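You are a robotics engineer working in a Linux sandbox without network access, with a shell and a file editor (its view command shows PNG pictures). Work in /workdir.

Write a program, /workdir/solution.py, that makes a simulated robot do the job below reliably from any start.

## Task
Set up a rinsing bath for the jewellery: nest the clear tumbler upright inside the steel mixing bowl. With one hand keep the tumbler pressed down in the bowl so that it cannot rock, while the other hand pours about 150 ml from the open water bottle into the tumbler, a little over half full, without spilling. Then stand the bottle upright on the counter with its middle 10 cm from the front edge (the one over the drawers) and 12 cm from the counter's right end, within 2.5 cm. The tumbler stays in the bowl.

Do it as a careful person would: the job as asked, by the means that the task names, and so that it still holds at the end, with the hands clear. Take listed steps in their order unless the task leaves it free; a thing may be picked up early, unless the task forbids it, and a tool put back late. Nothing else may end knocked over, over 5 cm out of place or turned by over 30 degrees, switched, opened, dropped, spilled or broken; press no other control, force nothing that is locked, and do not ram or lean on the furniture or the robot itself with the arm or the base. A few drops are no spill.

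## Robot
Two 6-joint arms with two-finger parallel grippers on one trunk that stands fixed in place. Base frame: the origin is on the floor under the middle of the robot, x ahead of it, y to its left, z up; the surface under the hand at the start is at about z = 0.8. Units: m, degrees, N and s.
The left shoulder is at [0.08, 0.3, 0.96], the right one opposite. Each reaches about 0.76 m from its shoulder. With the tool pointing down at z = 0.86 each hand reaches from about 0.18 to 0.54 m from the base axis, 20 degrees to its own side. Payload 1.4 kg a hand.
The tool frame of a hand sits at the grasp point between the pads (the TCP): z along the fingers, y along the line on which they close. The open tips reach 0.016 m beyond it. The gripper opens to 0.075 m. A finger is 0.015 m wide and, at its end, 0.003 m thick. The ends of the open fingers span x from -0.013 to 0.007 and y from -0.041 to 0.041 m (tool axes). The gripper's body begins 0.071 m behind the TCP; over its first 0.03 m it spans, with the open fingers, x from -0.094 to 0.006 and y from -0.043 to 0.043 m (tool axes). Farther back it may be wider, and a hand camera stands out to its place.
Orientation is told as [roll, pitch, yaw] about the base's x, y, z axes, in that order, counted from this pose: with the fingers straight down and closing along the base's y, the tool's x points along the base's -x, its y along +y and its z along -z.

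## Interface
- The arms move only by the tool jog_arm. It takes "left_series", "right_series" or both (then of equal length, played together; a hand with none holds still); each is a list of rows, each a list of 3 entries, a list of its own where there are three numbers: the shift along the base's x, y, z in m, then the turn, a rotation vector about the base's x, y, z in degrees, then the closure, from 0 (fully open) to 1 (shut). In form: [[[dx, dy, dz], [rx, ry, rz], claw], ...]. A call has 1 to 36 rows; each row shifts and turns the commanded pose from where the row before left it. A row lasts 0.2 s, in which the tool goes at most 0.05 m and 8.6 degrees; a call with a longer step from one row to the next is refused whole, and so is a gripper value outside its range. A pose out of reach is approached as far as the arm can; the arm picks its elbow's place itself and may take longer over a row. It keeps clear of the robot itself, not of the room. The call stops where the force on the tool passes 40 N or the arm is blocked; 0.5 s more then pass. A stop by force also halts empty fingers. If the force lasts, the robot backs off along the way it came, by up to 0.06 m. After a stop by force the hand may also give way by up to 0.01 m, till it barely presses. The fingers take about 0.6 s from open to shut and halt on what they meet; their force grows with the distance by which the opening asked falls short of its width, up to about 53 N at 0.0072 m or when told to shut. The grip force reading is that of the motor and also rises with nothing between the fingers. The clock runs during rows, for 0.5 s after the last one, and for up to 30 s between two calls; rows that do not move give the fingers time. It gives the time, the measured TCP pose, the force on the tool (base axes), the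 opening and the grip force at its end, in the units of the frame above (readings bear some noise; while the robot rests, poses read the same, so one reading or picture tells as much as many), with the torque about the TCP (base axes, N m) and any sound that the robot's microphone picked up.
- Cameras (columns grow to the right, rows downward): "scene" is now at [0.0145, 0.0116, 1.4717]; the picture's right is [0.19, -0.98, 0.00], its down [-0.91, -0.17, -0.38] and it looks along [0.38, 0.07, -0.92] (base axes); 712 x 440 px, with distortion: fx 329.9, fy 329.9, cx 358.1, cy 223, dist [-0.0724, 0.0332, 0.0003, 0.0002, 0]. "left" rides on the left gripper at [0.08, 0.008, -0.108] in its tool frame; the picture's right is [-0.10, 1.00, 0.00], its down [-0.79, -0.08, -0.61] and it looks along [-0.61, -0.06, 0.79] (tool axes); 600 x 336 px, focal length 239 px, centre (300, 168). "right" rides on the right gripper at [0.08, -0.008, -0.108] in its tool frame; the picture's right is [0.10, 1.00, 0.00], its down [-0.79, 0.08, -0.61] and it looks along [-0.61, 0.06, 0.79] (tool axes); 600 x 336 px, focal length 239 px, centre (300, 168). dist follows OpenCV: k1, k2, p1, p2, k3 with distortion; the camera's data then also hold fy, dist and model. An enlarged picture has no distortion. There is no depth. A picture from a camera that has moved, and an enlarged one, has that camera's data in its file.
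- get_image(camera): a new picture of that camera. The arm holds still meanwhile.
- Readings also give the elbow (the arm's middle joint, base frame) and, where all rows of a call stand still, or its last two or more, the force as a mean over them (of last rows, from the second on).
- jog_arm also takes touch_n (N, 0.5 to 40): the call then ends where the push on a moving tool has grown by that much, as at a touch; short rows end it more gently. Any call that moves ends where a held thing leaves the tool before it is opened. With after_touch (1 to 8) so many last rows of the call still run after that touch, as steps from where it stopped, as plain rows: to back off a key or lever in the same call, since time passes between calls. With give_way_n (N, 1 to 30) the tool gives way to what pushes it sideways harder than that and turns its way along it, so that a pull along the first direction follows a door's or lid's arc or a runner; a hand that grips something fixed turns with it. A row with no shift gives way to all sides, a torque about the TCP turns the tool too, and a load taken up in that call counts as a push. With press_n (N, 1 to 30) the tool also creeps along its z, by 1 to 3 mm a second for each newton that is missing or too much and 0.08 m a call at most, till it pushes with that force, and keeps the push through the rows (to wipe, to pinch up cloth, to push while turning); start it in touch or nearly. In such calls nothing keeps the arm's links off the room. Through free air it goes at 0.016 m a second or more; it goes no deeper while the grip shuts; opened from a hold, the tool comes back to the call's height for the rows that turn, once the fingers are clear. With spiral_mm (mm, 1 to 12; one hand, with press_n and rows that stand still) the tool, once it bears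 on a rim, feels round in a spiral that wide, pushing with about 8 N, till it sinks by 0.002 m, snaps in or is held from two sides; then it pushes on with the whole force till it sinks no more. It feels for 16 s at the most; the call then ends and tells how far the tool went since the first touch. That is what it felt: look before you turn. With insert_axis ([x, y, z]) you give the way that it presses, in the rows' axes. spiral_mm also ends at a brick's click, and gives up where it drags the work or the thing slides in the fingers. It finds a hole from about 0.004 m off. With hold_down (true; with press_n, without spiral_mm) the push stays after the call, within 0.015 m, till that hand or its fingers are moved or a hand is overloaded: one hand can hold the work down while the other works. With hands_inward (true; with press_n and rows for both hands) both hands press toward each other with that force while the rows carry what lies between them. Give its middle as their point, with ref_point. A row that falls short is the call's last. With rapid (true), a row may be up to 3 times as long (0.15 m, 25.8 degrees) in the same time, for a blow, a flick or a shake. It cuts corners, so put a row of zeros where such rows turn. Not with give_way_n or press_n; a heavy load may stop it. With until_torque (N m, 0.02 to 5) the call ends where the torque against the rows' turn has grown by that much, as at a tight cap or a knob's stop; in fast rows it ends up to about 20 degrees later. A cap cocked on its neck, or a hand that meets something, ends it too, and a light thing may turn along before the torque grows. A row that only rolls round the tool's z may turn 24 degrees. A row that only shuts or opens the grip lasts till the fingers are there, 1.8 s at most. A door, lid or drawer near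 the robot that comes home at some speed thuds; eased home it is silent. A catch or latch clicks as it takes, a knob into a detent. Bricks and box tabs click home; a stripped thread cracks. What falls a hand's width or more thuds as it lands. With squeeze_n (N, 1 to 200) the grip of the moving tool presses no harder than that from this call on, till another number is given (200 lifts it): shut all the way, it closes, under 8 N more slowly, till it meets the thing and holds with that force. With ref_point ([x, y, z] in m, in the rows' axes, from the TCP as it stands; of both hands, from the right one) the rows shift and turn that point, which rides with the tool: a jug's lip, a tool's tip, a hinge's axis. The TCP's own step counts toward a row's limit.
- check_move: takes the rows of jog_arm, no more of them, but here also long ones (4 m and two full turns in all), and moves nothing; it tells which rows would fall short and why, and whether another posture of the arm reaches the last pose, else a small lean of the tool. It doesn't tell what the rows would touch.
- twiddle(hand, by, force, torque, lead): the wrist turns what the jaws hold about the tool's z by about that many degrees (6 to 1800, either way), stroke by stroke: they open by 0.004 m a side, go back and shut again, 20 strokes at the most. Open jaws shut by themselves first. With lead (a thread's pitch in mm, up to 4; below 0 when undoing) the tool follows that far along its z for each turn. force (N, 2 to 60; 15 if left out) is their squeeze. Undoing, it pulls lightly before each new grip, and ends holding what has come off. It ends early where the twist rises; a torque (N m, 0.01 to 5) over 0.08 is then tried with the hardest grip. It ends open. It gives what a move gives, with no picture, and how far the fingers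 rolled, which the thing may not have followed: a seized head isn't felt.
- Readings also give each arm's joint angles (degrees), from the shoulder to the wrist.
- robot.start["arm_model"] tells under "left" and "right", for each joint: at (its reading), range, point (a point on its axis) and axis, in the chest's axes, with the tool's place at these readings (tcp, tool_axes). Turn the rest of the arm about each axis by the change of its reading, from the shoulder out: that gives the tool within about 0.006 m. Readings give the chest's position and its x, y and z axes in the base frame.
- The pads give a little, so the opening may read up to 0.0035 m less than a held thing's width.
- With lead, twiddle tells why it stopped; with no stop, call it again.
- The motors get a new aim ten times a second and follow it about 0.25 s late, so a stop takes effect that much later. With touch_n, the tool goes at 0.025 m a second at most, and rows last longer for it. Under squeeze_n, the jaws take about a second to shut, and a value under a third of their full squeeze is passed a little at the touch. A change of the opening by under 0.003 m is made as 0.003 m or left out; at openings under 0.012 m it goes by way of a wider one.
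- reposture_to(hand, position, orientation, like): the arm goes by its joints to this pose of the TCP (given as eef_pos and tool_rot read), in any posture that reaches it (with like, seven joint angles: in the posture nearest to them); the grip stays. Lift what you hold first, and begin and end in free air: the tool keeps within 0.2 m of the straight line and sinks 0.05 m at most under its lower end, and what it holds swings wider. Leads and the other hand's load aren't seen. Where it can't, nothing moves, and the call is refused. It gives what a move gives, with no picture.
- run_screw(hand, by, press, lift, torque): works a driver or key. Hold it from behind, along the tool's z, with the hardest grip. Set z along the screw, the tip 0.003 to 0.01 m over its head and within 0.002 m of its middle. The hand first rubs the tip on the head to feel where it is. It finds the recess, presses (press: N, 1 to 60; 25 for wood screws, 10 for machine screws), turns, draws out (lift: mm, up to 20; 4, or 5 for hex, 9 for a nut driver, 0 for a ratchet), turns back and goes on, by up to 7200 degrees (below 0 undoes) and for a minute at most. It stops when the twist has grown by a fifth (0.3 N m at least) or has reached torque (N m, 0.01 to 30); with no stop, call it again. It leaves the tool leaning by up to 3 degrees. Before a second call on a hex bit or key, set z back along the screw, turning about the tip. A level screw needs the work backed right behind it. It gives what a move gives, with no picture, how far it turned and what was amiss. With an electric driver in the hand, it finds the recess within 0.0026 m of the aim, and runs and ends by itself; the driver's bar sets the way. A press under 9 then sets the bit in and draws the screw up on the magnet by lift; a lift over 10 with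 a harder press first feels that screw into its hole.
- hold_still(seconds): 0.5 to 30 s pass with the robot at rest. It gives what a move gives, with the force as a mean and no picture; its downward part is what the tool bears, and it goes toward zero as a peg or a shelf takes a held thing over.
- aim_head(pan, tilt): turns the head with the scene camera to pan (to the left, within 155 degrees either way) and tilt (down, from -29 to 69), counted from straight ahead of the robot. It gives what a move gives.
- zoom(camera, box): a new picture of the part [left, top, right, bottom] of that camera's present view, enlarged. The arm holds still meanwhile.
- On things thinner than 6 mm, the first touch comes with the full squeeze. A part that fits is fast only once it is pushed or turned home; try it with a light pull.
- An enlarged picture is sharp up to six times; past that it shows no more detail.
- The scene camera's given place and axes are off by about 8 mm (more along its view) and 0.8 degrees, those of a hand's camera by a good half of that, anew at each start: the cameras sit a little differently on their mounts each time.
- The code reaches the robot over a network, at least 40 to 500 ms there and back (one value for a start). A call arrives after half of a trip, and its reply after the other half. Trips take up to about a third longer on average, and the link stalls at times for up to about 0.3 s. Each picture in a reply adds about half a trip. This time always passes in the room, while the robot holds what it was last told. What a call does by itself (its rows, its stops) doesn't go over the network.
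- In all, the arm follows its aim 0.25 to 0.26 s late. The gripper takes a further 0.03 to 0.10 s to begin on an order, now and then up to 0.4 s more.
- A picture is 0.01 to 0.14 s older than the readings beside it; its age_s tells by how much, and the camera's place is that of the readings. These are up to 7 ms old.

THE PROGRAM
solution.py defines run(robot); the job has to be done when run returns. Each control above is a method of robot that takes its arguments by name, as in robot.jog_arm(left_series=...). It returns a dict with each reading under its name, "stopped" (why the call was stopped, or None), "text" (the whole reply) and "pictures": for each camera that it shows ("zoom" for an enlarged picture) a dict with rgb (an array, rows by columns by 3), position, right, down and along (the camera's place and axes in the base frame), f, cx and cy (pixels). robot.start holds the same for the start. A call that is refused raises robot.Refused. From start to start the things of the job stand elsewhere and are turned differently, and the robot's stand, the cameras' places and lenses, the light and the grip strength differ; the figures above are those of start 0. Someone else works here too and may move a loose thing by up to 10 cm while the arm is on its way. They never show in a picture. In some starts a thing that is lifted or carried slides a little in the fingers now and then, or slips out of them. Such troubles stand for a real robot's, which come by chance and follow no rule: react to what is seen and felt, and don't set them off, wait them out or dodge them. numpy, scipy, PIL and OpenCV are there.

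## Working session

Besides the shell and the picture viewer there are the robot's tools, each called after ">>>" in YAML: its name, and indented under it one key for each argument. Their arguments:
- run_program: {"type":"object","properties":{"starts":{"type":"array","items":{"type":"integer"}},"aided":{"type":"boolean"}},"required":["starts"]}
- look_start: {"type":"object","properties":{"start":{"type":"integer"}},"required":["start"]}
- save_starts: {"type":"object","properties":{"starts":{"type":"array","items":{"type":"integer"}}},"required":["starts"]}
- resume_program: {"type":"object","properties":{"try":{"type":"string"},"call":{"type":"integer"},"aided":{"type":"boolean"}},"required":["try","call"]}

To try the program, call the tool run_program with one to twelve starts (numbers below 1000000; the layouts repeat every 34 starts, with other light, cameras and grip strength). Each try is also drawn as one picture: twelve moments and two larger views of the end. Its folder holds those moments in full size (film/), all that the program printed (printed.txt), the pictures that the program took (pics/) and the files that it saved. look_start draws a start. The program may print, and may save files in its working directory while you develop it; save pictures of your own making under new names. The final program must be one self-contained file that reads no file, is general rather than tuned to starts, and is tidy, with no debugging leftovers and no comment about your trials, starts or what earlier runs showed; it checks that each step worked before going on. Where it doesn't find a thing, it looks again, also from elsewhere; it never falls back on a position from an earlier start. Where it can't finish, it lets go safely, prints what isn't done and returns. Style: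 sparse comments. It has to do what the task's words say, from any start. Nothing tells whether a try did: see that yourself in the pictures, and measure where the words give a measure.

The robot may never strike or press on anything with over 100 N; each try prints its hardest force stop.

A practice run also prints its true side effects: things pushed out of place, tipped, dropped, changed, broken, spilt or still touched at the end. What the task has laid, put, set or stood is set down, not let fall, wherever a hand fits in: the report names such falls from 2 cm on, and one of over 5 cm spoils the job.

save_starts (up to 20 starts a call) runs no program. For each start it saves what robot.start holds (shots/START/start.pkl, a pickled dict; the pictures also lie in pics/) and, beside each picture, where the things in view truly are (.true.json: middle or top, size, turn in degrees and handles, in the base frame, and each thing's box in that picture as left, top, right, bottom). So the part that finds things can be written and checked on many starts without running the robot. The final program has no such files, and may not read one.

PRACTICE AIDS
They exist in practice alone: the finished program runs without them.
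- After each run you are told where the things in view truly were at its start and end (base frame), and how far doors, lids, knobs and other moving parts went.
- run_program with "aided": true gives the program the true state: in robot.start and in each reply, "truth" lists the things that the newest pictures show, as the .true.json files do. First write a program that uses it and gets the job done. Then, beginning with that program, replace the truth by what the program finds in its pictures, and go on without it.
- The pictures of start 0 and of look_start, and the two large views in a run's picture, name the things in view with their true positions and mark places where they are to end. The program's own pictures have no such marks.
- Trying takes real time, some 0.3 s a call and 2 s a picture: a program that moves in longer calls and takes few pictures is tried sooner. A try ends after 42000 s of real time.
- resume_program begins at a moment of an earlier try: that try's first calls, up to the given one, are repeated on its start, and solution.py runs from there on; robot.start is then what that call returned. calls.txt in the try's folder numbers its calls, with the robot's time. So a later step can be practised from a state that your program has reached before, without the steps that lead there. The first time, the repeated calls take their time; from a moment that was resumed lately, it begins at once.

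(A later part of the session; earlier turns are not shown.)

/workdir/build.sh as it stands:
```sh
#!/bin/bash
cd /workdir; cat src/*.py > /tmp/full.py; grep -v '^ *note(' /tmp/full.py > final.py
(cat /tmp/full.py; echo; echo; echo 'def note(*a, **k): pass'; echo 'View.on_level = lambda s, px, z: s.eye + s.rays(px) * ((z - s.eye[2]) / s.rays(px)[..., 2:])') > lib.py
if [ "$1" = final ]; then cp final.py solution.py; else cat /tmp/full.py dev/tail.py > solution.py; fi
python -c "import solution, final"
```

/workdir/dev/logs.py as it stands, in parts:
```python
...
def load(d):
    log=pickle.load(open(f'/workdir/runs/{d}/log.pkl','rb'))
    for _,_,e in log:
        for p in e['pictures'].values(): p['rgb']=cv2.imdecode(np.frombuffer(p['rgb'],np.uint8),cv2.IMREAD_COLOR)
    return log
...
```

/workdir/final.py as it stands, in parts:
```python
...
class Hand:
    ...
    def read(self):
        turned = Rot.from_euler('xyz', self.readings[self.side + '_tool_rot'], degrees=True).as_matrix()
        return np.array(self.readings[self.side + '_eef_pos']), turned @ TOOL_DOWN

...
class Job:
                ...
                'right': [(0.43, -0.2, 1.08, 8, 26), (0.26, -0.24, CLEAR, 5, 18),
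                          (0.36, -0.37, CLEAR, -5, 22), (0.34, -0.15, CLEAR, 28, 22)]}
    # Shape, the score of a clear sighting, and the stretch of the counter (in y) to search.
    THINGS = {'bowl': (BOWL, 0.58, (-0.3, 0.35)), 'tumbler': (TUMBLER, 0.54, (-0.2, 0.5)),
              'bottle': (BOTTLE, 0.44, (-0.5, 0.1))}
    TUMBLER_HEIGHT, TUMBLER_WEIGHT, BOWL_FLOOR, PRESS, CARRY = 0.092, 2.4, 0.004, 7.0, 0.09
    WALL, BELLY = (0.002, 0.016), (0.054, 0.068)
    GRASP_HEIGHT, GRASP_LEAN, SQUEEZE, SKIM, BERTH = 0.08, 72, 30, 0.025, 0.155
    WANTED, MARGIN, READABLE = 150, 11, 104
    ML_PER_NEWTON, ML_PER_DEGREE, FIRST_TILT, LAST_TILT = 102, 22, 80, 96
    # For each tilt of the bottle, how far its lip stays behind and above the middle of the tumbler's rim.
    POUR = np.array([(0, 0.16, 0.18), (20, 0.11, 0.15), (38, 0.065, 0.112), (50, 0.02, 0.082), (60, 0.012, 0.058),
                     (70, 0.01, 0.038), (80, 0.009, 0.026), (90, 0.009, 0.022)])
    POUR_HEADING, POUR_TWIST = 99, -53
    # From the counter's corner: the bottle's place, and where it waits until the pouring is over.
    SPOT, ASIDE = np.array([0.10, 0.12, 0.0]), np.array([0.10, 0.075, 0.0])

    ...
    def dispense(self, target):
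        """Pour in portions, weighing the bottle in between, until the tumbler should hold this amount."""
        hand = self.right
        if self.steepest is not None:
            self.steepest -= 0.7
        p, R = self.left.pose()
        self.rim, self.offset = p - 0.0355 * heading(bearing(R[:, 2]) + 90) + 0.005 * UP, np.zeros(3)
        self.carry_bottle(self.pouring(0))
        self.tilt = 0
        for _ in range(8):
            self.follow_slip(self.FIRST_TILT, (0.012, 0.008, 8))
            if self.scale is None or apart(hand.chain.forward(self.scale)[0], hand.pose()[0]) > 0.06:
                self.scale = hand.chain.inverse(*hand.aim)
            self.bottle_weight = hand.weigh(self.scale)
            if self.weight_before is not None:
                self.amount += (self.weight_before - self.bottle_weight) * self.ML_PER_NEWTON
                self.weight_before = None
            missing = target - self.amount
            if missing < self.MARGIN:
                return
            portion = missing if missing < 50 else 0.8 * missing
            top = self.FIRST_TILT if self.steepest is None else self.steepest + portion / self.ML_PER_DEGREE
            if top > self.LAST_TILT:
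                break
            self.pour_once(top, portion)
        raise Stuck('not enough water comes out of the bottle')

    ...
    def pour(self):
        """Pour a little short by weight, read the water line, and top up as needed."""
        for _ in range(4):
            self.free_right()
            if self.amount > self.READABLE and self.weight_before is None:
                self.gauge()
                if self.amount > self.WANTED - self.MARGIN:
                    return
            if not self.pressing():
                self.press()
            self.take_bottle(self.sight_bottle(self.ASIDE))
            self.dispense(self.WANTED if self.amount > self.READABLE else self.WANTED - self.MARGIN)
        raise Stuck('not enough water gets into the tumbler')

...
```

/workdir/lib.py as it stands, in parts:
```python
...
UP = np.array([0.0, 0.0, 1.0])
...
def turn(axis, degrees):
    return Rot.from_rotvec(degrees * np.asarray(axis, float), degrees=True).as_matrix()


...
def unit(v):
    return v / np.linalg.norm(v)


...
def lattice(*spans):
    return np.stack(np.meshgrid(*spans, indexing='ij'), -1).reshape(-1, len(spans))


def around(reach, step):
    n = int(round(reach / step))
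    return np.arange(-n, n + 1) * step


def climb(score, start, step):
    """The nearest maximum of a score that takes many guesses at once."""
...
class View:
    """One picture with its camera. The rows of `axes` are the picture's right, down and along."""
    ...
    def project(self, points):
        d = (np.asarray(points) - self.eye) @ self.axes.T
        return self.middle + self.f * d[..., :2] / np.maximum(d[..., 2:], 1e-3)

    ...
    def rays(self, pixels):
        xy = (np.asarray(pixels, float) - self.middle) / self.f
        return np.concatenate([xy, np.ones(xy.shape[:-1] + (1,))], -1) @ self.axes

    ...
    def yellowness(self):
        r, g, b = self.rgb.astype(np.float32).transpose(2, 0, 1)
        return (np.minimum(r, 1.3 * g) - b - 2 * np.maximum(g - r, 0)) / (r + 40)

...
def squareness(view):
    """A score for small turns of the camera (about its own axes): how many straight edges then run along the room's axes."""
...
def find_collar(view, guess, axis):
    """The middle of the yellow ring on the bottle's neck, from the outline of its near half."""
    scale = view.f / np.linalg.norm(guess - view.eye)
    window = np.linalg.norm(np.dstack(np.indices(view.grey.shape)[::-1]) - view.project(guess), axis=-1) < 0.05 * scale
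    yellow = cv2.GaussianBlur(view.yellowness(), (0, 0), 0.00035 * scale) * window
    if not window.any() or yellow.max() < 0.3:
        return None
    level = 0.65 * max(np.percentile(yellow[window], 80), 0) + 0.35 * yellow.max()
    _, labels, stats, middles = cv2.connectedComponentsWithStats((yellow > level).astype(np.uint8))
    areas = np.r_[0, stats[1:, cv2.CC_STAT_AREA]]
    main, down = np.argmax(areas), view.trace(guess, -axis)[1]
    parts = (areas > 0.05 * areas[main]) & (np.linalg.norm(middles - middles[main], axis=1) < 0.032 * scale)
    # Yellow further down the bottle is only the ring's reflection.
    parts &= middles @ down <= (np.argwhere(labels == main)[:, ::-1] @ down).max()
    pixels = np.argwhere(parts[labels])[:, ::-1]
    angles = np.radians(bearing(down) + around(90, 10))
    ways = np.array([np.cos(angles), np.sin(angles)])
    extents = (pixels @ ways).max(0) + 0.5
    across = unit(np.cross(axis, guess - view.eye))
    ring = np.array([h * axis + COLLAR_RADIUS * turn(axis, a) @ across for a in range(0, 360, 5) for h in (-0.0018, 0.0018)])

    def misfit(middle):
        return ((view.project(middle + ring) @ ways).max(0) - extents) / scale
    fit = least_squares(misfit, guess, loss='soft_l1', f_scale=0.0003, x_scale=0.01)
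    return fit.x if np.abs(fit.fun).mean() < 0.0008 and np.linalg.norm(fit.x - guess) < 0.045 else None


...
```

```bash
cd /workdir; python - <<'E'
import cv2,numpy as np
d='/workdir/runs/025_start3070/pics/'
ks=[123,126,157,262,265,268,273,276,279,356,359,387,488,491,494,497,500,503,577,580]
ims=[]
for k in ks:
    im=cv2.imread(d+f'{k}_zoom.png'); im=cv2.resize(im,(320,180)); cv2.putText(im,str(k),(5,22),0,.7,(0,0,255),2); ims.append(im)
top=np.vstack([np.hstack(ims[i:i+4]) for i in range(0,20,4)])
w=[cv2.resize(cv2.imread(d+f'{k}_left.png'),(640,358)) for k in (261,267)]
cv2.imwrite('/workdir/view/a.png',np.vstack([top,np.hstack(w)]))
E
cat runs/025_start3070/pics/262_zoom.json | head -c 900
```

```text
{"position": [0.4357, 0.2067, 0.8866], "right": [0.5794, 0.8097, 0.0933], "down": [-0.2052, 0.0342, 0.9781], "along": [0.7888, -0.5859, 0.186], "f": 1339.9, "cx": 1159.6, "cy": -481.6, "age_s": 0.014}
```

View /workdir/view/a.png

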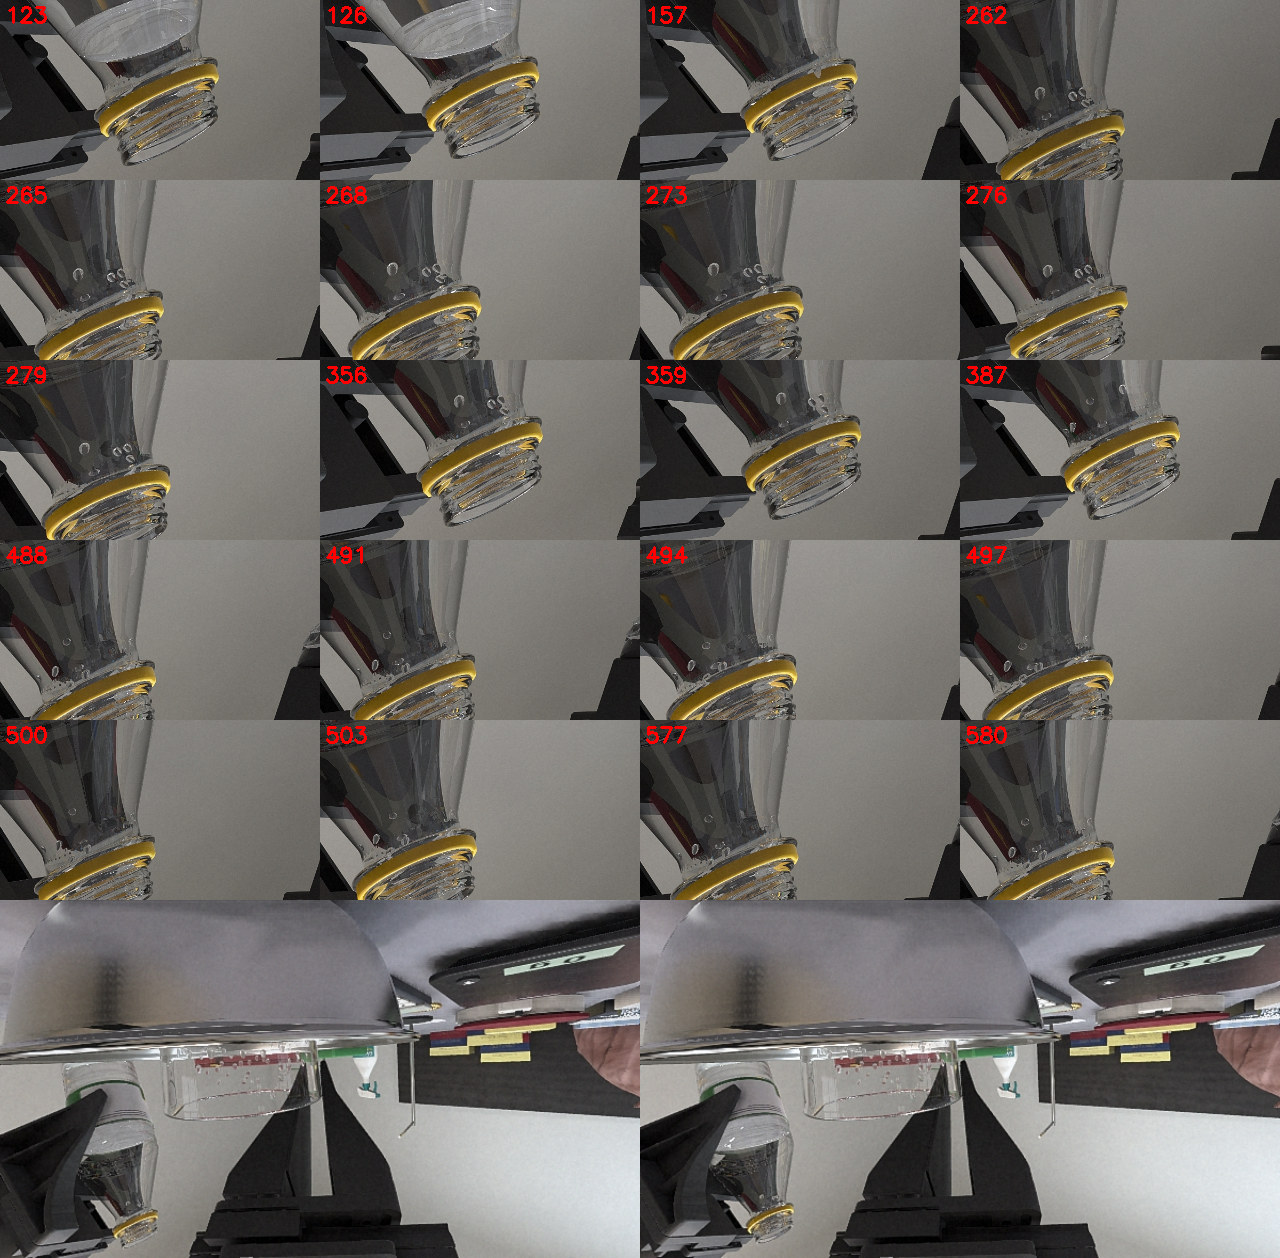

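```bash
cd /workdir; cat > dev/h1.py <<'E'
import sys,glob,json; sys.path[:0]=['/workdir/dev','/workdir']
import lib; from lib import *
def pic(f):
    j=json.load(open(f[:-4]+'.json')); j['rgb']=cv2.imread(f)[...,::-1]; return View(j)
for d in sys.argv[1:]:
    print(d)
    fs=sorted(glob.glob(f'/workdir/runs/{d}/pics/*.png'),key=lambda f:int(f.split('/')[-1].split('_')[0]))
    for a,b in zip(fs,fs[1:]):
        if 'zoom' not in b or 'left' not in a: continue
        w,v=pic(a),pic(b)
        c=np.array(v.grey.shape[::-1])/2
        if v.rays(c)[2]<-.3: continue
        y=cv2.GaussianBlur(v.yellowness(),(0,0),2); m=np.argwhere(y>.7*y.max())[:,::-1].mean(0)
        axis=turn(UP,99)@turn([0,1,0],40)@UP
        g=v.eye+.235*unit(v.rays(m)); r=find_collar(v,g,axis)
        s=squareness(w); grid=lattice(*[around(8.75,1.25)]*3); sc=lambda t,b=0.:s(t,b)-.05*(t**2).sum(-1)
        tw,_=climb(sc,grid[np.argmax(sc(grid,.01))],.6)
        print(b.split('/')[-1][:3],'centre',w.project(v.eye+v.rays(c)).round(),'collar',w.project(v.eye+v.rays(m)).round(),'at',None if r is None else (r*1000).round(),'dist',None if r is None else round(np.linalg.norm(r-v.eye),3),'eye',(v.eye*1000).round(),'tw',tw.round(1))
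E
python dev/h1.py 025_start3070
```

```text
025_start3070
123 centre [133. 297.] collar [132. 298.] at None dist None eye [437. 206. 886.] tw [ 4.4  0.3 -1.3]
126 centre [148. 278.] collar [148. 277.] at None dist None eye [437. 206. 886.] tw [ 4.5 -0.4 -1.6]
157 centre [152. 281.] collar [151. 281.] at None dist None eye [437. 207. 886.] tw [ 2.9  0.7 -0.3]
262 centre [146. 284.] collar [126. 302.] at None dist None eye [436. 207. 887.] tw [ 2.5 -2.4 -1. ]
265 centre [145. 282.] collar [125. 300.] at None dist None eye [436. 207. 887.] tw [ 2.8 -2.4 -1.3]
268 centre [143. 279.] collar [121. 295.] at None dist None eye [436. 207. 887.] tw [ 3.6 -0.8 -1. ]
273 centre [141. 277.] collar [119. 293.] at None dist None eye [436. 207. 887.] tw [ 1.9 -0.5  0.2]
276 centre [136. 286.] collar [118. 302.] at None dist None eye [436. 207. 887.] tw [ 3.8  0.2 -1. ]
279 centre [125. 277.] collar [106. 292.] at None dist None eye [436. 207. 887.] tw [ 1.9 -0.8  0.1]
356 centre [131. 302.] collar [131. 302.] at None dist None eye [435. 206. 887.] tw [ 2.3 -1.  -0.2]
359 centre [144. 283.] collar [144. 282.] at None dist None eye [435. 206. 887.] tw [ 3.2 -0.6 -0.7]
387 centre [146. 284.] collar [146. 283.] at None dist None eye [435. 206. 887.] tw [ 2.9  0.1 -0.3]
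488 centre [154. 281.] collar [134. 302.] at None dist None eye [435. 206. 887.] tw [ 2.7 -0.5 -0.4]
491 centre [153. 284.] collar [132. 303.] at None dist None eye [435. 206. 887.] tw [ 2.9 -0.2 -0.4]
494 centre [147. 275.] collar [125. 293.] at None dist None eye [435. 206. 887.] tw [ 2.9 -0.3 -0.4]
497 centre [148. 275.] collar [124. 294.] at None dist None eye [435. 206. 887.] tw [ 2.8 -0.7 -0.4]
500 centre [142. 284.] collar [121. 303.] at None dist None eye [435. 206. 887.] tw [ 3.8  1.  -0.7]
503 centre [135. 276.] collar [112. 293.] at None dist None eye [435. 206. 887.] tw [ 3.8  1.2 -0.5]
577 centre [149. 282.] collar [129. 302.] at None dist None eye [435. 206. 887.] tw [ 2.3 -2.9 -1.2]
580 centre [151. 282.] collar [130. 303.] at None dist None eye [435. 206. 887.] tw [ 3.9  1.  -1. ]
583 centre [143. 277.] collar [121. 296.] at None dist None eye [435. 206. 887.] tw [ 4.   1.  -0.9]
586 centre [143. 274.] collar [121. 293.] at None dist None eye [435. 206. 887.] tw [ 3.8  0.8 -0.8]
589 centre [140. 285.] collar [119. 305.] at None dist None eye [435. 206. 887.] tw [ 3.9  1.1 -1. ]
592 centre [126. 277.] collar [107. 293.] at None dist None eye [435. 206. 887.] tw [ 3.9  0.5 -1. ]
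670 centre [131. 303.] collar [130. 303.] at None dist None eye [435. 206. 887.] tw [ 4.   0.7 -0.8]
673 centre [144. 283.] collar [143. 282.] at None dist None eye [435. 206. 887.] tw [ 2.8 -0.7 -0.4]
700 centre [146. 284.] collar [146. 283.] at None dist None eye [435. 206. 887.] tw [ 3.7  0.2 -0.9]
```

```bash
cd /workdir; sed -i 's/g=v.eye+.235\*unit(v.rays(m)); r=find_collar(v,g,axis)/r=next((x for x in (find_collar(v,v.eye+D*unit(v.rays(m)),axis) for D in (.28,.32,.24,.36,.2)) if x is not None),None)/' dev/h1.py; python dev/h1.py 025_start3070 | head -14; python dev/h1.py 025_start3086 025_start3061 025_start3076| cut -c1-140; for s in 3080 3066 3071; do grep ring runs/024_start$s/notes.txt | head -1; done; grep -h ' ring ' runs/02[0-4]*/notes.txt | grep -o 'seen-guess [^ ]*' | sort -u | tr '\n' ' '
```

```text
025_start3070
123 centre [133. 297.] collar [132. 298.] at [ 498.  -51. 1038.] dist 0.305 eye [437. 206. 886.] tw [ 4.4  0.3 -1.3]
126 centre [148. 278.] collar [148. 277.] at [ 513.  -44. 1023.] dist 0.296 eye [437. 206. 886.] tw [ 4.5 -0.4 -1.6]
157 centre [152. 281.] collar [151. 281.] at [ 513.  -40. 1026.] dist 0.294 eye [437. 207. 886.] tw [ 2.9  0.7 -0.3]
262 centre [146. 284.] collar [126. 302.] at [ 493.  -50. 1037.] dist 0.303 eye [436. 207. 887.] tw [ 2.5 -2.4 -1. ]
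265 centre [145. 282.] collar [125. 300.] at [ 492.  -51. 1035.] dist 0.303 eye [436. 207. 887.] tw [ 2.8 -2.4 -1.3]
268 centre [143. 279.] collar [121. 295.] at [ 490.  -49. 1028.] dist 0.297 eye [436. 207. 887.] tw [ 3.6 -0.8 -1. ]
273 centre [141. 277.] collar [119. 293.] at [ 489.  -49. 1026.] dist 0.296 eye [436. 207. 887.] tw [ 1.9 -0.5  0.2]
276 centre [136. 286.] collar [118. 302.] at [ 492.  -72. 1045.] dist 0.326 eye [436. 207. 887.] tw [ 3.8  0.2 -1. ]
279 centre [125. 277.] collar [106. 292.] at [ 486.  -75. 1032.] dist 0.32 eye [436. 207. 887.] tw [ 1.9 -0.8  0.1]
356 centre [131. 302.] collar [131. 302.] at [ 496.  -49. 1039.] dist 0.304 eye [435. 206. 887.] tw [ 2.3 -1.  -0.2]
359 centre [144. 283.] collar [144. 282.] at [ 508.  -44. 1024.] dist 0.295 eye [435. 206. 887.] tw [ 3.2 -0.6 -0.7]
387 centre [146. 284.] collar [146. 283.] at [ 509.  -43. 1026.] dist 0.295 eye [435. 206. 887.] tw [ 2.9  0.1 -0.3]
488 centre [154. 281.] collar [134. 302.] at [ 498.  -56. 1044.] dist 0.312 eye [435. 206. 887.] tw [ 2.7 -0.5 -0.4]
025_start3086
133 centre [151. 258.] collar [151. 256.] at [ 557. -118.  995.] dist 0.298 eye [473. 140. 872.] tw [-3.  -2.6  7.6]
137 centre [167. 272.] collar [166. 269.] at [ 564. -104. 1007.] dist 0.293 eye [473. 140. 872.] tw [-1.3 -1.6  6.4]
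218 centre [163. 264.] collar [163. 263.] at [ 564. -107. 1001.] dist 0.293 eye [473. 140. 872.] tw [-1.2 -1.5  6.4]
221 centre [163. 271.] collar [162. 270.] at [ 563. -106. 1008.] dist 0.295 eye [473. 140. 872.] tw [-2.8 -4.5  6.6]
366 centre [164. 265.] collar [163. 263.] at [ 564. -105. 1002.] dist 0.292 eye [473. 140. 873.] tw [-1.4 -2.1  6.2]
369 centre [164. 271.] collar [164. 270.] at [ 565. -105. 1008.] dist 0.295 eye [473. 140. 873.] tw [-1.2 -1.4  6.4]
473 centre [159. 261.] collar [159. 259.] at [ 562. -110.  999.] dist 0.294 eye [473. 140. 873.] tw [-2.4 -3.1  6.8]
476 centre [154. 275.] collar [154. 274.] at [ 558. -112. 1013.] dist 0.3 eye [473. 140. 873.] tw [-3.2 -2.4  7.6]
479 centre [148. 271.] collar [148. 268.] at [ 552. -111. 1004.] dist 0.295 eye [473. 140. 873.] tw [-3.2 -2.1  7.6]
483 centre [160. 267.] collar [160. 265.] at [558. -97. 998.] dist 0.282 eye [473. 140. 873.] tw [-3.2 -2.8  7.5]
488 centre [156. 273.] collar [157. 271.] at [ 562. -119. 1015.] dist 0.309 eye [473. 140. 873.] tw [-3.2 -2.6  7.6]
491 centre [147. 265.] collar [148. 263.] at [ 555. -121. 1004.] dist 0.304 eye [473. 140. 873.] tw [-3.2 -2.4  7.6]
576 centre [153. 247.] collar [152. 244.] at [ 563. -127.  988.] dist 0.305 eye [473. 140. 873.] tw [-3.2 -2.3  7.8]
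579 centre [163. 273.] collar [163. 271.] at [ 563. -104. 1009.] dist 0.294 eye [473. 141. 873.] tw [-3.  -1.3  8.1]
670 centre [165. 258.] collar [165. 257.] at [ 568. -107.  997.] dist 0.293 eye [473. 141. 873.] tw [-3.2 -3.2  7.5]
673 centre [168. 271.] collar [168. 271.] at [ 569. -105. 1011.] dist 0.297 eye [473. 141. 873.] tw [-3.2 -2.9  7.5]
025_start3061
130 centre [178. 252.] collar [179. 250.] at [ 432. -134.  993.] dist 0.305 eye [373. 140. 875.] tw [-2.8 -1.   3.5]
134 centre [181. 257.] collar [181. 256.] at [ 432. -128.  997.] dist 0.3 eye [373. 140. 875.] tw [-2.8 -1.2  3.7]
213 centre [173. 248.] collar [174. 246.] at [ 427. -138.  989.] dist 0.306 eye [372. 141. 876.] tw [-3.2 -1.   4. ]
216 centre [179. 260.] collar [180. 259.] at [ 430. -125.  999.] dist 0.299 eye [372. 141. 876.] tw [-1.1 -1.   1.6]
025_start3076
108 centre [180. 254.] collar [179. 252.] at [ 494. -188.  984.] dist 0.285 eye [441.  67. 871.] tw [-2.6 -0.2  5. ]
112 centre [184. 263.] collar [184. 262.] at [ 499. -195.  999.] dist 0.297 eye [441.  67. 871.] tw [-1.7 -1.6  3.8]
143 centre [182. 262.] collar [182. 261.] at [ 497. -193.  996.] dist 0.294 eye [441.  67. 871.] tw [-2.4 -1.6  4.4]
126 ring  seen-rim [-14,-145,100] seen-guess [-8,-8,-2]
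92 ring  seen-rim [-6,-137,97] seen-guess [1,-1,-7]
99 ring  seen-rim [-7,-143,95] seen-guess [0,-8,-6]
seen-guess [-1,-2,-6] seen-guess [-10,-5,-13] seen-guess [-10,-8,-12] seen-guess [-10,0,-7] seen-guess [-11,-6,-12] seen-guess [-11,-6,2] seen-guess [-11,-6,5] seen-guess [-12,-8,2] seen-guess [-13,-6,1] seen-guess [-13,-7,4] seen-guess [-13,-9,4] seen-guess [-2,-4,-8] seen-guess [-3,-4,-11] seen-guess [-3,-6,-4] seen-guess [-4,-11,-12] seen-guess [-4,-3,-11] seen-guess [-4,-6,-10] seen-guess [-4,-6,-11] seen-guess [-5,-3,3] seen-guess [-5,-4,-10] seen-guess [-5,-4,-11] seen-guess [-5,-9,-13] seen-guess [-5,1,-6] seen-guess [-7,-11,-1] seen-guess [-7,0,-6] seen-guess [-8,-1,-6] seen-guess [-8,-1,-7] seen-guess [-8,-5,2] seen-guess [-8,-8,-2] seen-guess [-9,0,-6] seen-guess [-9,0,-7] seen-guess [0,-8,-6] seen-guess [0,-9,-8] seen-guess [0,0,-9] seen-guess [0,4,-7] seen-guess [1,-1,-7] seen-guess [1,-2,-7] seen-guess [1,-2,-9] seen-guess [1,-9,-5] seen-guess [1,4,-8] seen-guess [2,-12,-5] seen-guess [2,-2,-9] seen-guess [2,-4,-9] seen-guess [2,-9,-5] seen-guess [2,1,-8] seen-guess [2,5,-7] seen-guess [4,-2,-3] seen-guess [4,-4,-6] 
```

```bash
cd /workdir; cat > dev/h2.py <<'E'
import sys,glob,json,inspect; sys.path[:0]=['/workdir/dev','/workdir']
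import lib; from lib import *
def pic(f):
    j=json.load(open(f[:-4]+'.json')); j['rgb']=cv2.imread(f)[...,::-1]; return View(j)
src=inspect.getsource(find_collar)
def variant(r):
    ns=dict(vars(lib)); exec(src.replace('< 0.05 * scale',f'< {r} * scale'),ns); return ns['find_collar']
F={r:variant(r) for r in (0.05,0.075)}
axis=turn(UP,99)@turn([0,1,0],40)@UP
rng=np.random.default_rng(0); tot={(r,e):[] for r in F for e in (0,.015,.025,.035)}; same=[]
for d in sorted(glob.glob('/workdir/runs/02[45]_*')):
    fs=sorted(glob.glob(f'{d}/pics/*.png'),key=lambda f:int(f.split('/')[-1].split('_')[0]))
    for a,b in zip(fs,fs[1:]):
        if 'zoom' not in b or 'left' not in a: continue
        w,v=pic(a),pic(b); c=np.array(v.grey.shape[::-1])/2
        if v.rays(c)[2]<-.3: continue
        y=cv2.GaussianBlur(v.yellowness(),(0,0),2); m=np.argwhere(y>.7*y.max())[:,::-1].mean(0)
        t=find_collar(v,v.eye+.295*unit(v.rays(m)),axis)
        if t is None: print('no zoom fit',b); continue
        if np.linalg.norm(m-c)>80:
            g=v.eye+.29*unit(v.rays(c)); same.append([None if (x:=F[r](w,g,axis)) is None else round(1000*np.linalg.norm(x-t)) for r in F])
        for e in (0,.015,.025,.035):
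            g=t+e*unit(rng.normal(size=3))
            for r in F:
                x=F[r](w,g,axis); tot[r,e].append(np.inf if x is None else np.linalg.norm(w.project(x)-w.project(t)))
print('failed looks (old,new):',same)
for k,v in tot.items(): v=np.array(v); print(k,len(v),'none',np.isinf(v).sum(),'over 5 px',((v>5)&np.isfinite(v)).sum())
E
python dev/h2.py
```

```text
failed looks (old,new): [[None, 6], [None, 3], [None, 3], [None, 3], [None, 2], [None, 4], [None, 14], [None, 4], [None, 3], [None, 8], [None, 6], [None, 4], [None, 10], [None, 13], [None, 11], [None, 6], [None, 1], [None, 6]]
(0.05, 0) 96 none 0 over 5 px 0
(0.05, 0.015) 96 none 1 over 5 px 0
(0.05, 0.025) 96 none 23 over 5 px 0
(0.05, 0.035) 96 none 63 over 5 px 0
(0.075, 0) 96 none 0 over 5 px 0
(0.075, 0.015) 96 none 0 over 5 px 0
(0.075, 0.025) 96 none 0 over 5 px 0
(0.075, 0.035) 96 none 11 over 5 px 0
```

```bash
cd /workdir; cp final.py final_025.py; python - <<'E'
def sub(p,*pairs):
    s=open(p).read()
    for a,b in pairs:
        assert s.count(a)==1,a
        s=s.replace(a,b)
    open(p,'w').write(s)
sub('src/b_see.py',('< 0.05 * scale','< 0.075 * scale'))
sub('src/d_job.py',
 ('WANTED, MARGIN, READABLE = 150, 11, 104','WANTED, MARGIN, SIP, READABLE = 150, 11, 6, 104'),
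 ('if missing < self.MARGIN:','if missing < self.SIP:'),
 ('else self.WANTED - self.MARGIN)','else self.WANTED - self.SIP)'))
E
./build.sh; python dev/mock.py plain 0 10 20 | cut -c1-90; python dev/mock.py slip 3 10 | cut -c1-120
```

```text
0  t=674 lean 60 Done. The tumbler holds about 148 ml.  {'l-bowl': (8, 'lower_tumbler'), '
10  t=701 lean 60 Done. The tumbler holds about 148 ml.  {'l-bowl': (8, 'lower_tumbler')}
20  t=692 lean 60 Done. The tumbler holds about 148 ml.  {'l-bowl': (8, 'lower_tumbler')}
3  t=775 lean 60 the bottle has slid too far in the fingers; trying again Done. The tumbler holds about 149 ml.  {'arms'
10  t=792 lean 60 the bottle has slid too far in the fingers; trying again Done. The tumbler holds about 149 ml.  {'l-bo
```

>>> run_program:
  starts: [3070]
  aided: true

```text
start 3070: the program ran to its end; ended at 811 s after 363 calls; force stops 0; side effects: none; picture: runs/026_start3070/film.png
truly, at the start (base frame, m): tumbler middle [0.508, 0.323, 0.846], turned -55.0 degrees; wash bowl top [0.526, 0.11, 0.804], turned 25.0 degrees; water bottle middle [0.475, -0.218, 0.906], turned -88.0 degrees; counter packing end top [0.54, 0.02, 0.8], turned -90.0 degrees; lid middle [0.61, -0.2, 0.806], turned -90.0 degrees; top right drawer middle [0.591, 0.481, 0.667], slid to 0.0 (shut 0.0, open 0.36); ring box lid middle [0.719, -0.312, 0.84], turned to -0.0 degrees (shut 0.0, open 100.0); ring box middle [0.72, -0.312, 0.818], turned -90.0 degrees; ink pad middle [0.719, 0.555, 0.806], turned -90.0 degrees; long gift box lid middle [0.722, -0.145, 0.879], turned to -0.0 degrees (shut 0.0, open 100.0)
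truly, at the end (base frame, m): tumbler middle [0.529, 0.104, 0.85], turned -62.0 degrees; wash bowl top [0.527, 0.106, 0.804], turned 31.0 degrees; water bottle middle [0.499, -0.229, 0.906], turned -96.0 degrees; counter packing end top [0.54, 0.02, 0.8], turned -90.0 degrees; wash bowl middle [0.527, 0.106, 0.835], turned 31.0 degrees; lid middle [0.61, -0.2, 0.806], turned -90.0 degrees
truly, parts that move: top right drawer slides from 0 (shut) to 360 (open) mm: 0 at the start, 0 to 0 on the way, 0 at the end; ring box lid turns from 0 (shut) to 100 (open) degrees: -0 at the start, -0 to -0 on the way, -0 at the end; long gift box lid turns from 0 (shut) to 100 (open) degrees: -0 at the start, -0 to -0 on the way, -0 at the end; counter scale tare button slides from 0 (shut) to 2 (open) mm: -0 at the start, -0 to -0 on the way, -0 at the end; clear key slides from 0 (shut) to 2 (open) mm: -0 at the start, -0 to -0 on the way, -0 at the end; 0 key slides from 0 (shut) to 2 (open) mm: -0 at the start, -0 to -0 on the way, -0 at the end; 1 key slides from 0 (shut) to 2 (open) mm: -0 at the start, -0 to -0 on the way, -0 at the end; equals key slides from 0 (shut) to 2 (open) mm: -0 at the start, -0 to -0 on the way, -0 at the end
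Done. The tumbler holds about 156 ml.
```

```bash
cd /workdir; grep -vE '^[0-9]+ +(go|swept|label|piece|room|water|weigh)' runs/026_start3070/notes.txt | cut -c1-170
```

```text
12 find 4.00 0.77 bowl[8,-1,-6]
12 find 4.00 0.89 tumbler[-3,-3,1]
12 find 2.00 0.57 bottle[8,-1,1]
12 corner  corner[6,-4,0]
14 again 0.77 tumbler[0,0,1]
18 confirm 0.65 2.50 2.00 11.8 tumbler[2,2,12]
22 pinched 8.30 tumbler[-5,3,12]t1
24 heft 2.76 8.00 21.8
26 again 0.70 bowl[6,-4,-8]
27 skimmed -0.01 -1.77 0.84 2.43
31 again 0.51 bowl[-4,-16,2]
31 wider 0.57 bowl[5,-7,-5]
31 find 1.00 0.57 bowl[5,-7,-5]
34 find 2.00 0.57 bowl[5,-7,-5]
37 find 3.00 0.57 bowl[5,-7,-5]
40 find 4.00 0.64 bowl[8,-3,-6]
43 confirm 0.70 -11.3 -4.25 0.50 bowl[-4,-7,13]
46 over  tumbler[-7,-4,11]t2
48 seated -1.90 1.44 -2.08 tumbler[-4,-5,12]t2
54 again 0.76 tumbler[-8,-8,6]
54 confirm 0.60 -4.50 -2.00 -8.50 bowl[-8,-9,4]
54 nested -0.25 -2.25 6.00
58 confirm 0.68 6.75 -2.75 6.00 tumbler[-2,-11,12]
63 pinched 8.60 tumbler[-5,-8,12]t1
65 pressed -2.40 0.05 -4.26 0.40 1.60 9.00 tumbler[-5,-8,12]
67 again 0.50 bottle[7,-1,1]
67 corner  corner[6,-4,0]
70 confirm 0.55 -0.50 2.75 -5.50 bottle[7,1,-4]
74 confirm 0.54 5.50 1.50 4.75 bottle[12,3,0]
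76 confirm 0.61 -4.25 -1.25 -0.50 bottle[8,2,0]
80 taken 59.8 5.45 bottle[8,1,1]t2
103 POURED 0.00
107 ring  seen-rim [-20,-146,110] seen-guess [-15,-7,10] true [-19,-151,106] t41 tumbler t0
110 ring  seen-rim [-4,-137,102] seen-guess [-14,-9,11] true [-3,-143,98] t41 tumbler t0
116 top 80.0 79.8 0.20 0.80 8.30 seen-rim [9,-35,38] seen-guess [-9,-17,16] true [3,-34,33] t80 tumbler t0
118 held 79.8 79.4 tumbler[-5,-8,12]
133 POURED 111.4
137 ring  seen-rim [-3,-136,104] seen-guess [-14,-7,11] true [-4,-140,100] t41 tumbler t0
144 top 80.9 80.9 -0.70 1.00 9.30 seen-rim [5,-23,33] seen-guess [-13,-4,11] true [3,-35,32] t82 tumbler t0
146 held 80.9 80.9 tumbler[-5,-8,12]
161 POURED 144.0
178 over 0.47 bottle[9,0,0]t1
180 down -1.29 -0.55 0.15 0.17 bottle[10,0,-1]t1
186 LEVEL right 135.5 144.0
189 LEVEL right 131.8 144.0
192 LEVEL right 134.6 144.0
194 again 0.47 bottle[6,0,1]
194 wider 0.47 bottle[6,0,1]
194 corner  corner[4,-2,0]
197 confirm 0.52 1.25 2.25 -5.25 bottle[7,2,-4]
200 confirm 0.46 8.00 0.25 3.25 bottle[15,2,-1]
203 confirm 0.58 -6.00 -2.00 1.00 bottle[9,0,0]
208 taken 59.8 4.28 bottle[10,1,1]
233 POURED 134.6
237 ring  seen-rim [-19,-145,113] seen-guess [-14,-8,12] true [-20,-150,109] t42 tumbler t0
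240 ring  seen-rim [-4,-137,101] seen-guess [-13,-7,12] true [-6,-142,98] t41 tumbler t0
246 top 80.9 80.9 -0.80 1.20 9.00 seen-rim [2,-25,33] seen-guess [-14,-4,12] true [2,-37,33] t82 tumbler t0
248 held 80.9 80.9 tumbler[-5,-8,12]
263 POURED 141.2
267 ring  seen-rim [-6,-139,102] seen-guess [-17,-8,11] true [-4,-143,98] t41 tumbler t0
273 top 81.3 81.4 -0.40 0.30 9.50 seen-rim [4,-24,35] seen-guess [-16,-5,12] true [6,-35,35] t82 tumbler t0
275 held 81.5 81.3 tumbler[-5,-8,12]
290 POURED 152.7
307 over 0.10 bottle[10,2,1]
309 down -0.23 -0.54 0.10 0.04 bottle[9,2,-1]
315 LEVEL right 148.7 152.7
318 LEVEL right 141.2 152.7
321 LEVEL right 154.4 152.7
323 again 0.46 bottle[7,1,1]
323 wider 0.46 bottle[6,1,1]
323 corner  corner[6,0,0]
323 STOOD 1.72 47.2 -0.00
326 confirm 0.55 2.75 -0.75 -2.50 bottle[9,0,-1]
330 confirm 0.46 4.25 2.00 2.00 bottle[13,2,1]
332 confirm 0.58 -3.75 -0.25 -0.75 bottle[10,2,0]
337 taken 59.8 3.74 bottle[10,1,2]
347 over 0.11 bottle[10,2,1]
349 down -0.61 -0.21 0.20 0.11 bottle[11,1,-1]
354 again 0.45 bottle[7,0,0]
354 wider 0.45 bottle[7,0,0]
354 corner  corner[4,-2,0]
354 STOOD -1.95 -2.58 0.00
360 confirm 0.51 -4.50 0.00 -6.25 tumbler[-9,-8,6]
361 LEVEL left 156.3 148.7
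```

```bash
cd /workdir; cp -r src src_v9; ./build.sh final; cmp final.py solution.py && echo same; diff final_025.py solution.py; awk 'length>126' solution.py; grep -cE 'note\(|open\(|pickle|truth' solution.py
```

```text
same
349c349
<     window = np.linalg.norm(np.dstack(np.indices(view.grey.shape)[::-1]) - view.project(guess), axis=-1) < 0.05 * scale
---
>     window = np.linalg.norm(np.dstack(np.indices(view.grey.shape)[::-1]) - view.project(guess), axis=-1) < 0.075 * scale
731c731
<     WANTED, MARGIN, READABLE = 150, 11, 104
---
>     WANTED, MARGIN, SIP, READABLE = 150, 11, 6, 104
1183c1183
<             if missing < self.MARGIN:
---
>             if missing < self.SIP:
1216c1216
<             self.dispense(self.WANTED if self.amount > self.READABLE else self.WANTED - self.MARGIN)
---
>             self.dispense(self.WANTED if self.amount > self.READABLE else self.WANTED - self.SIP)
0
```

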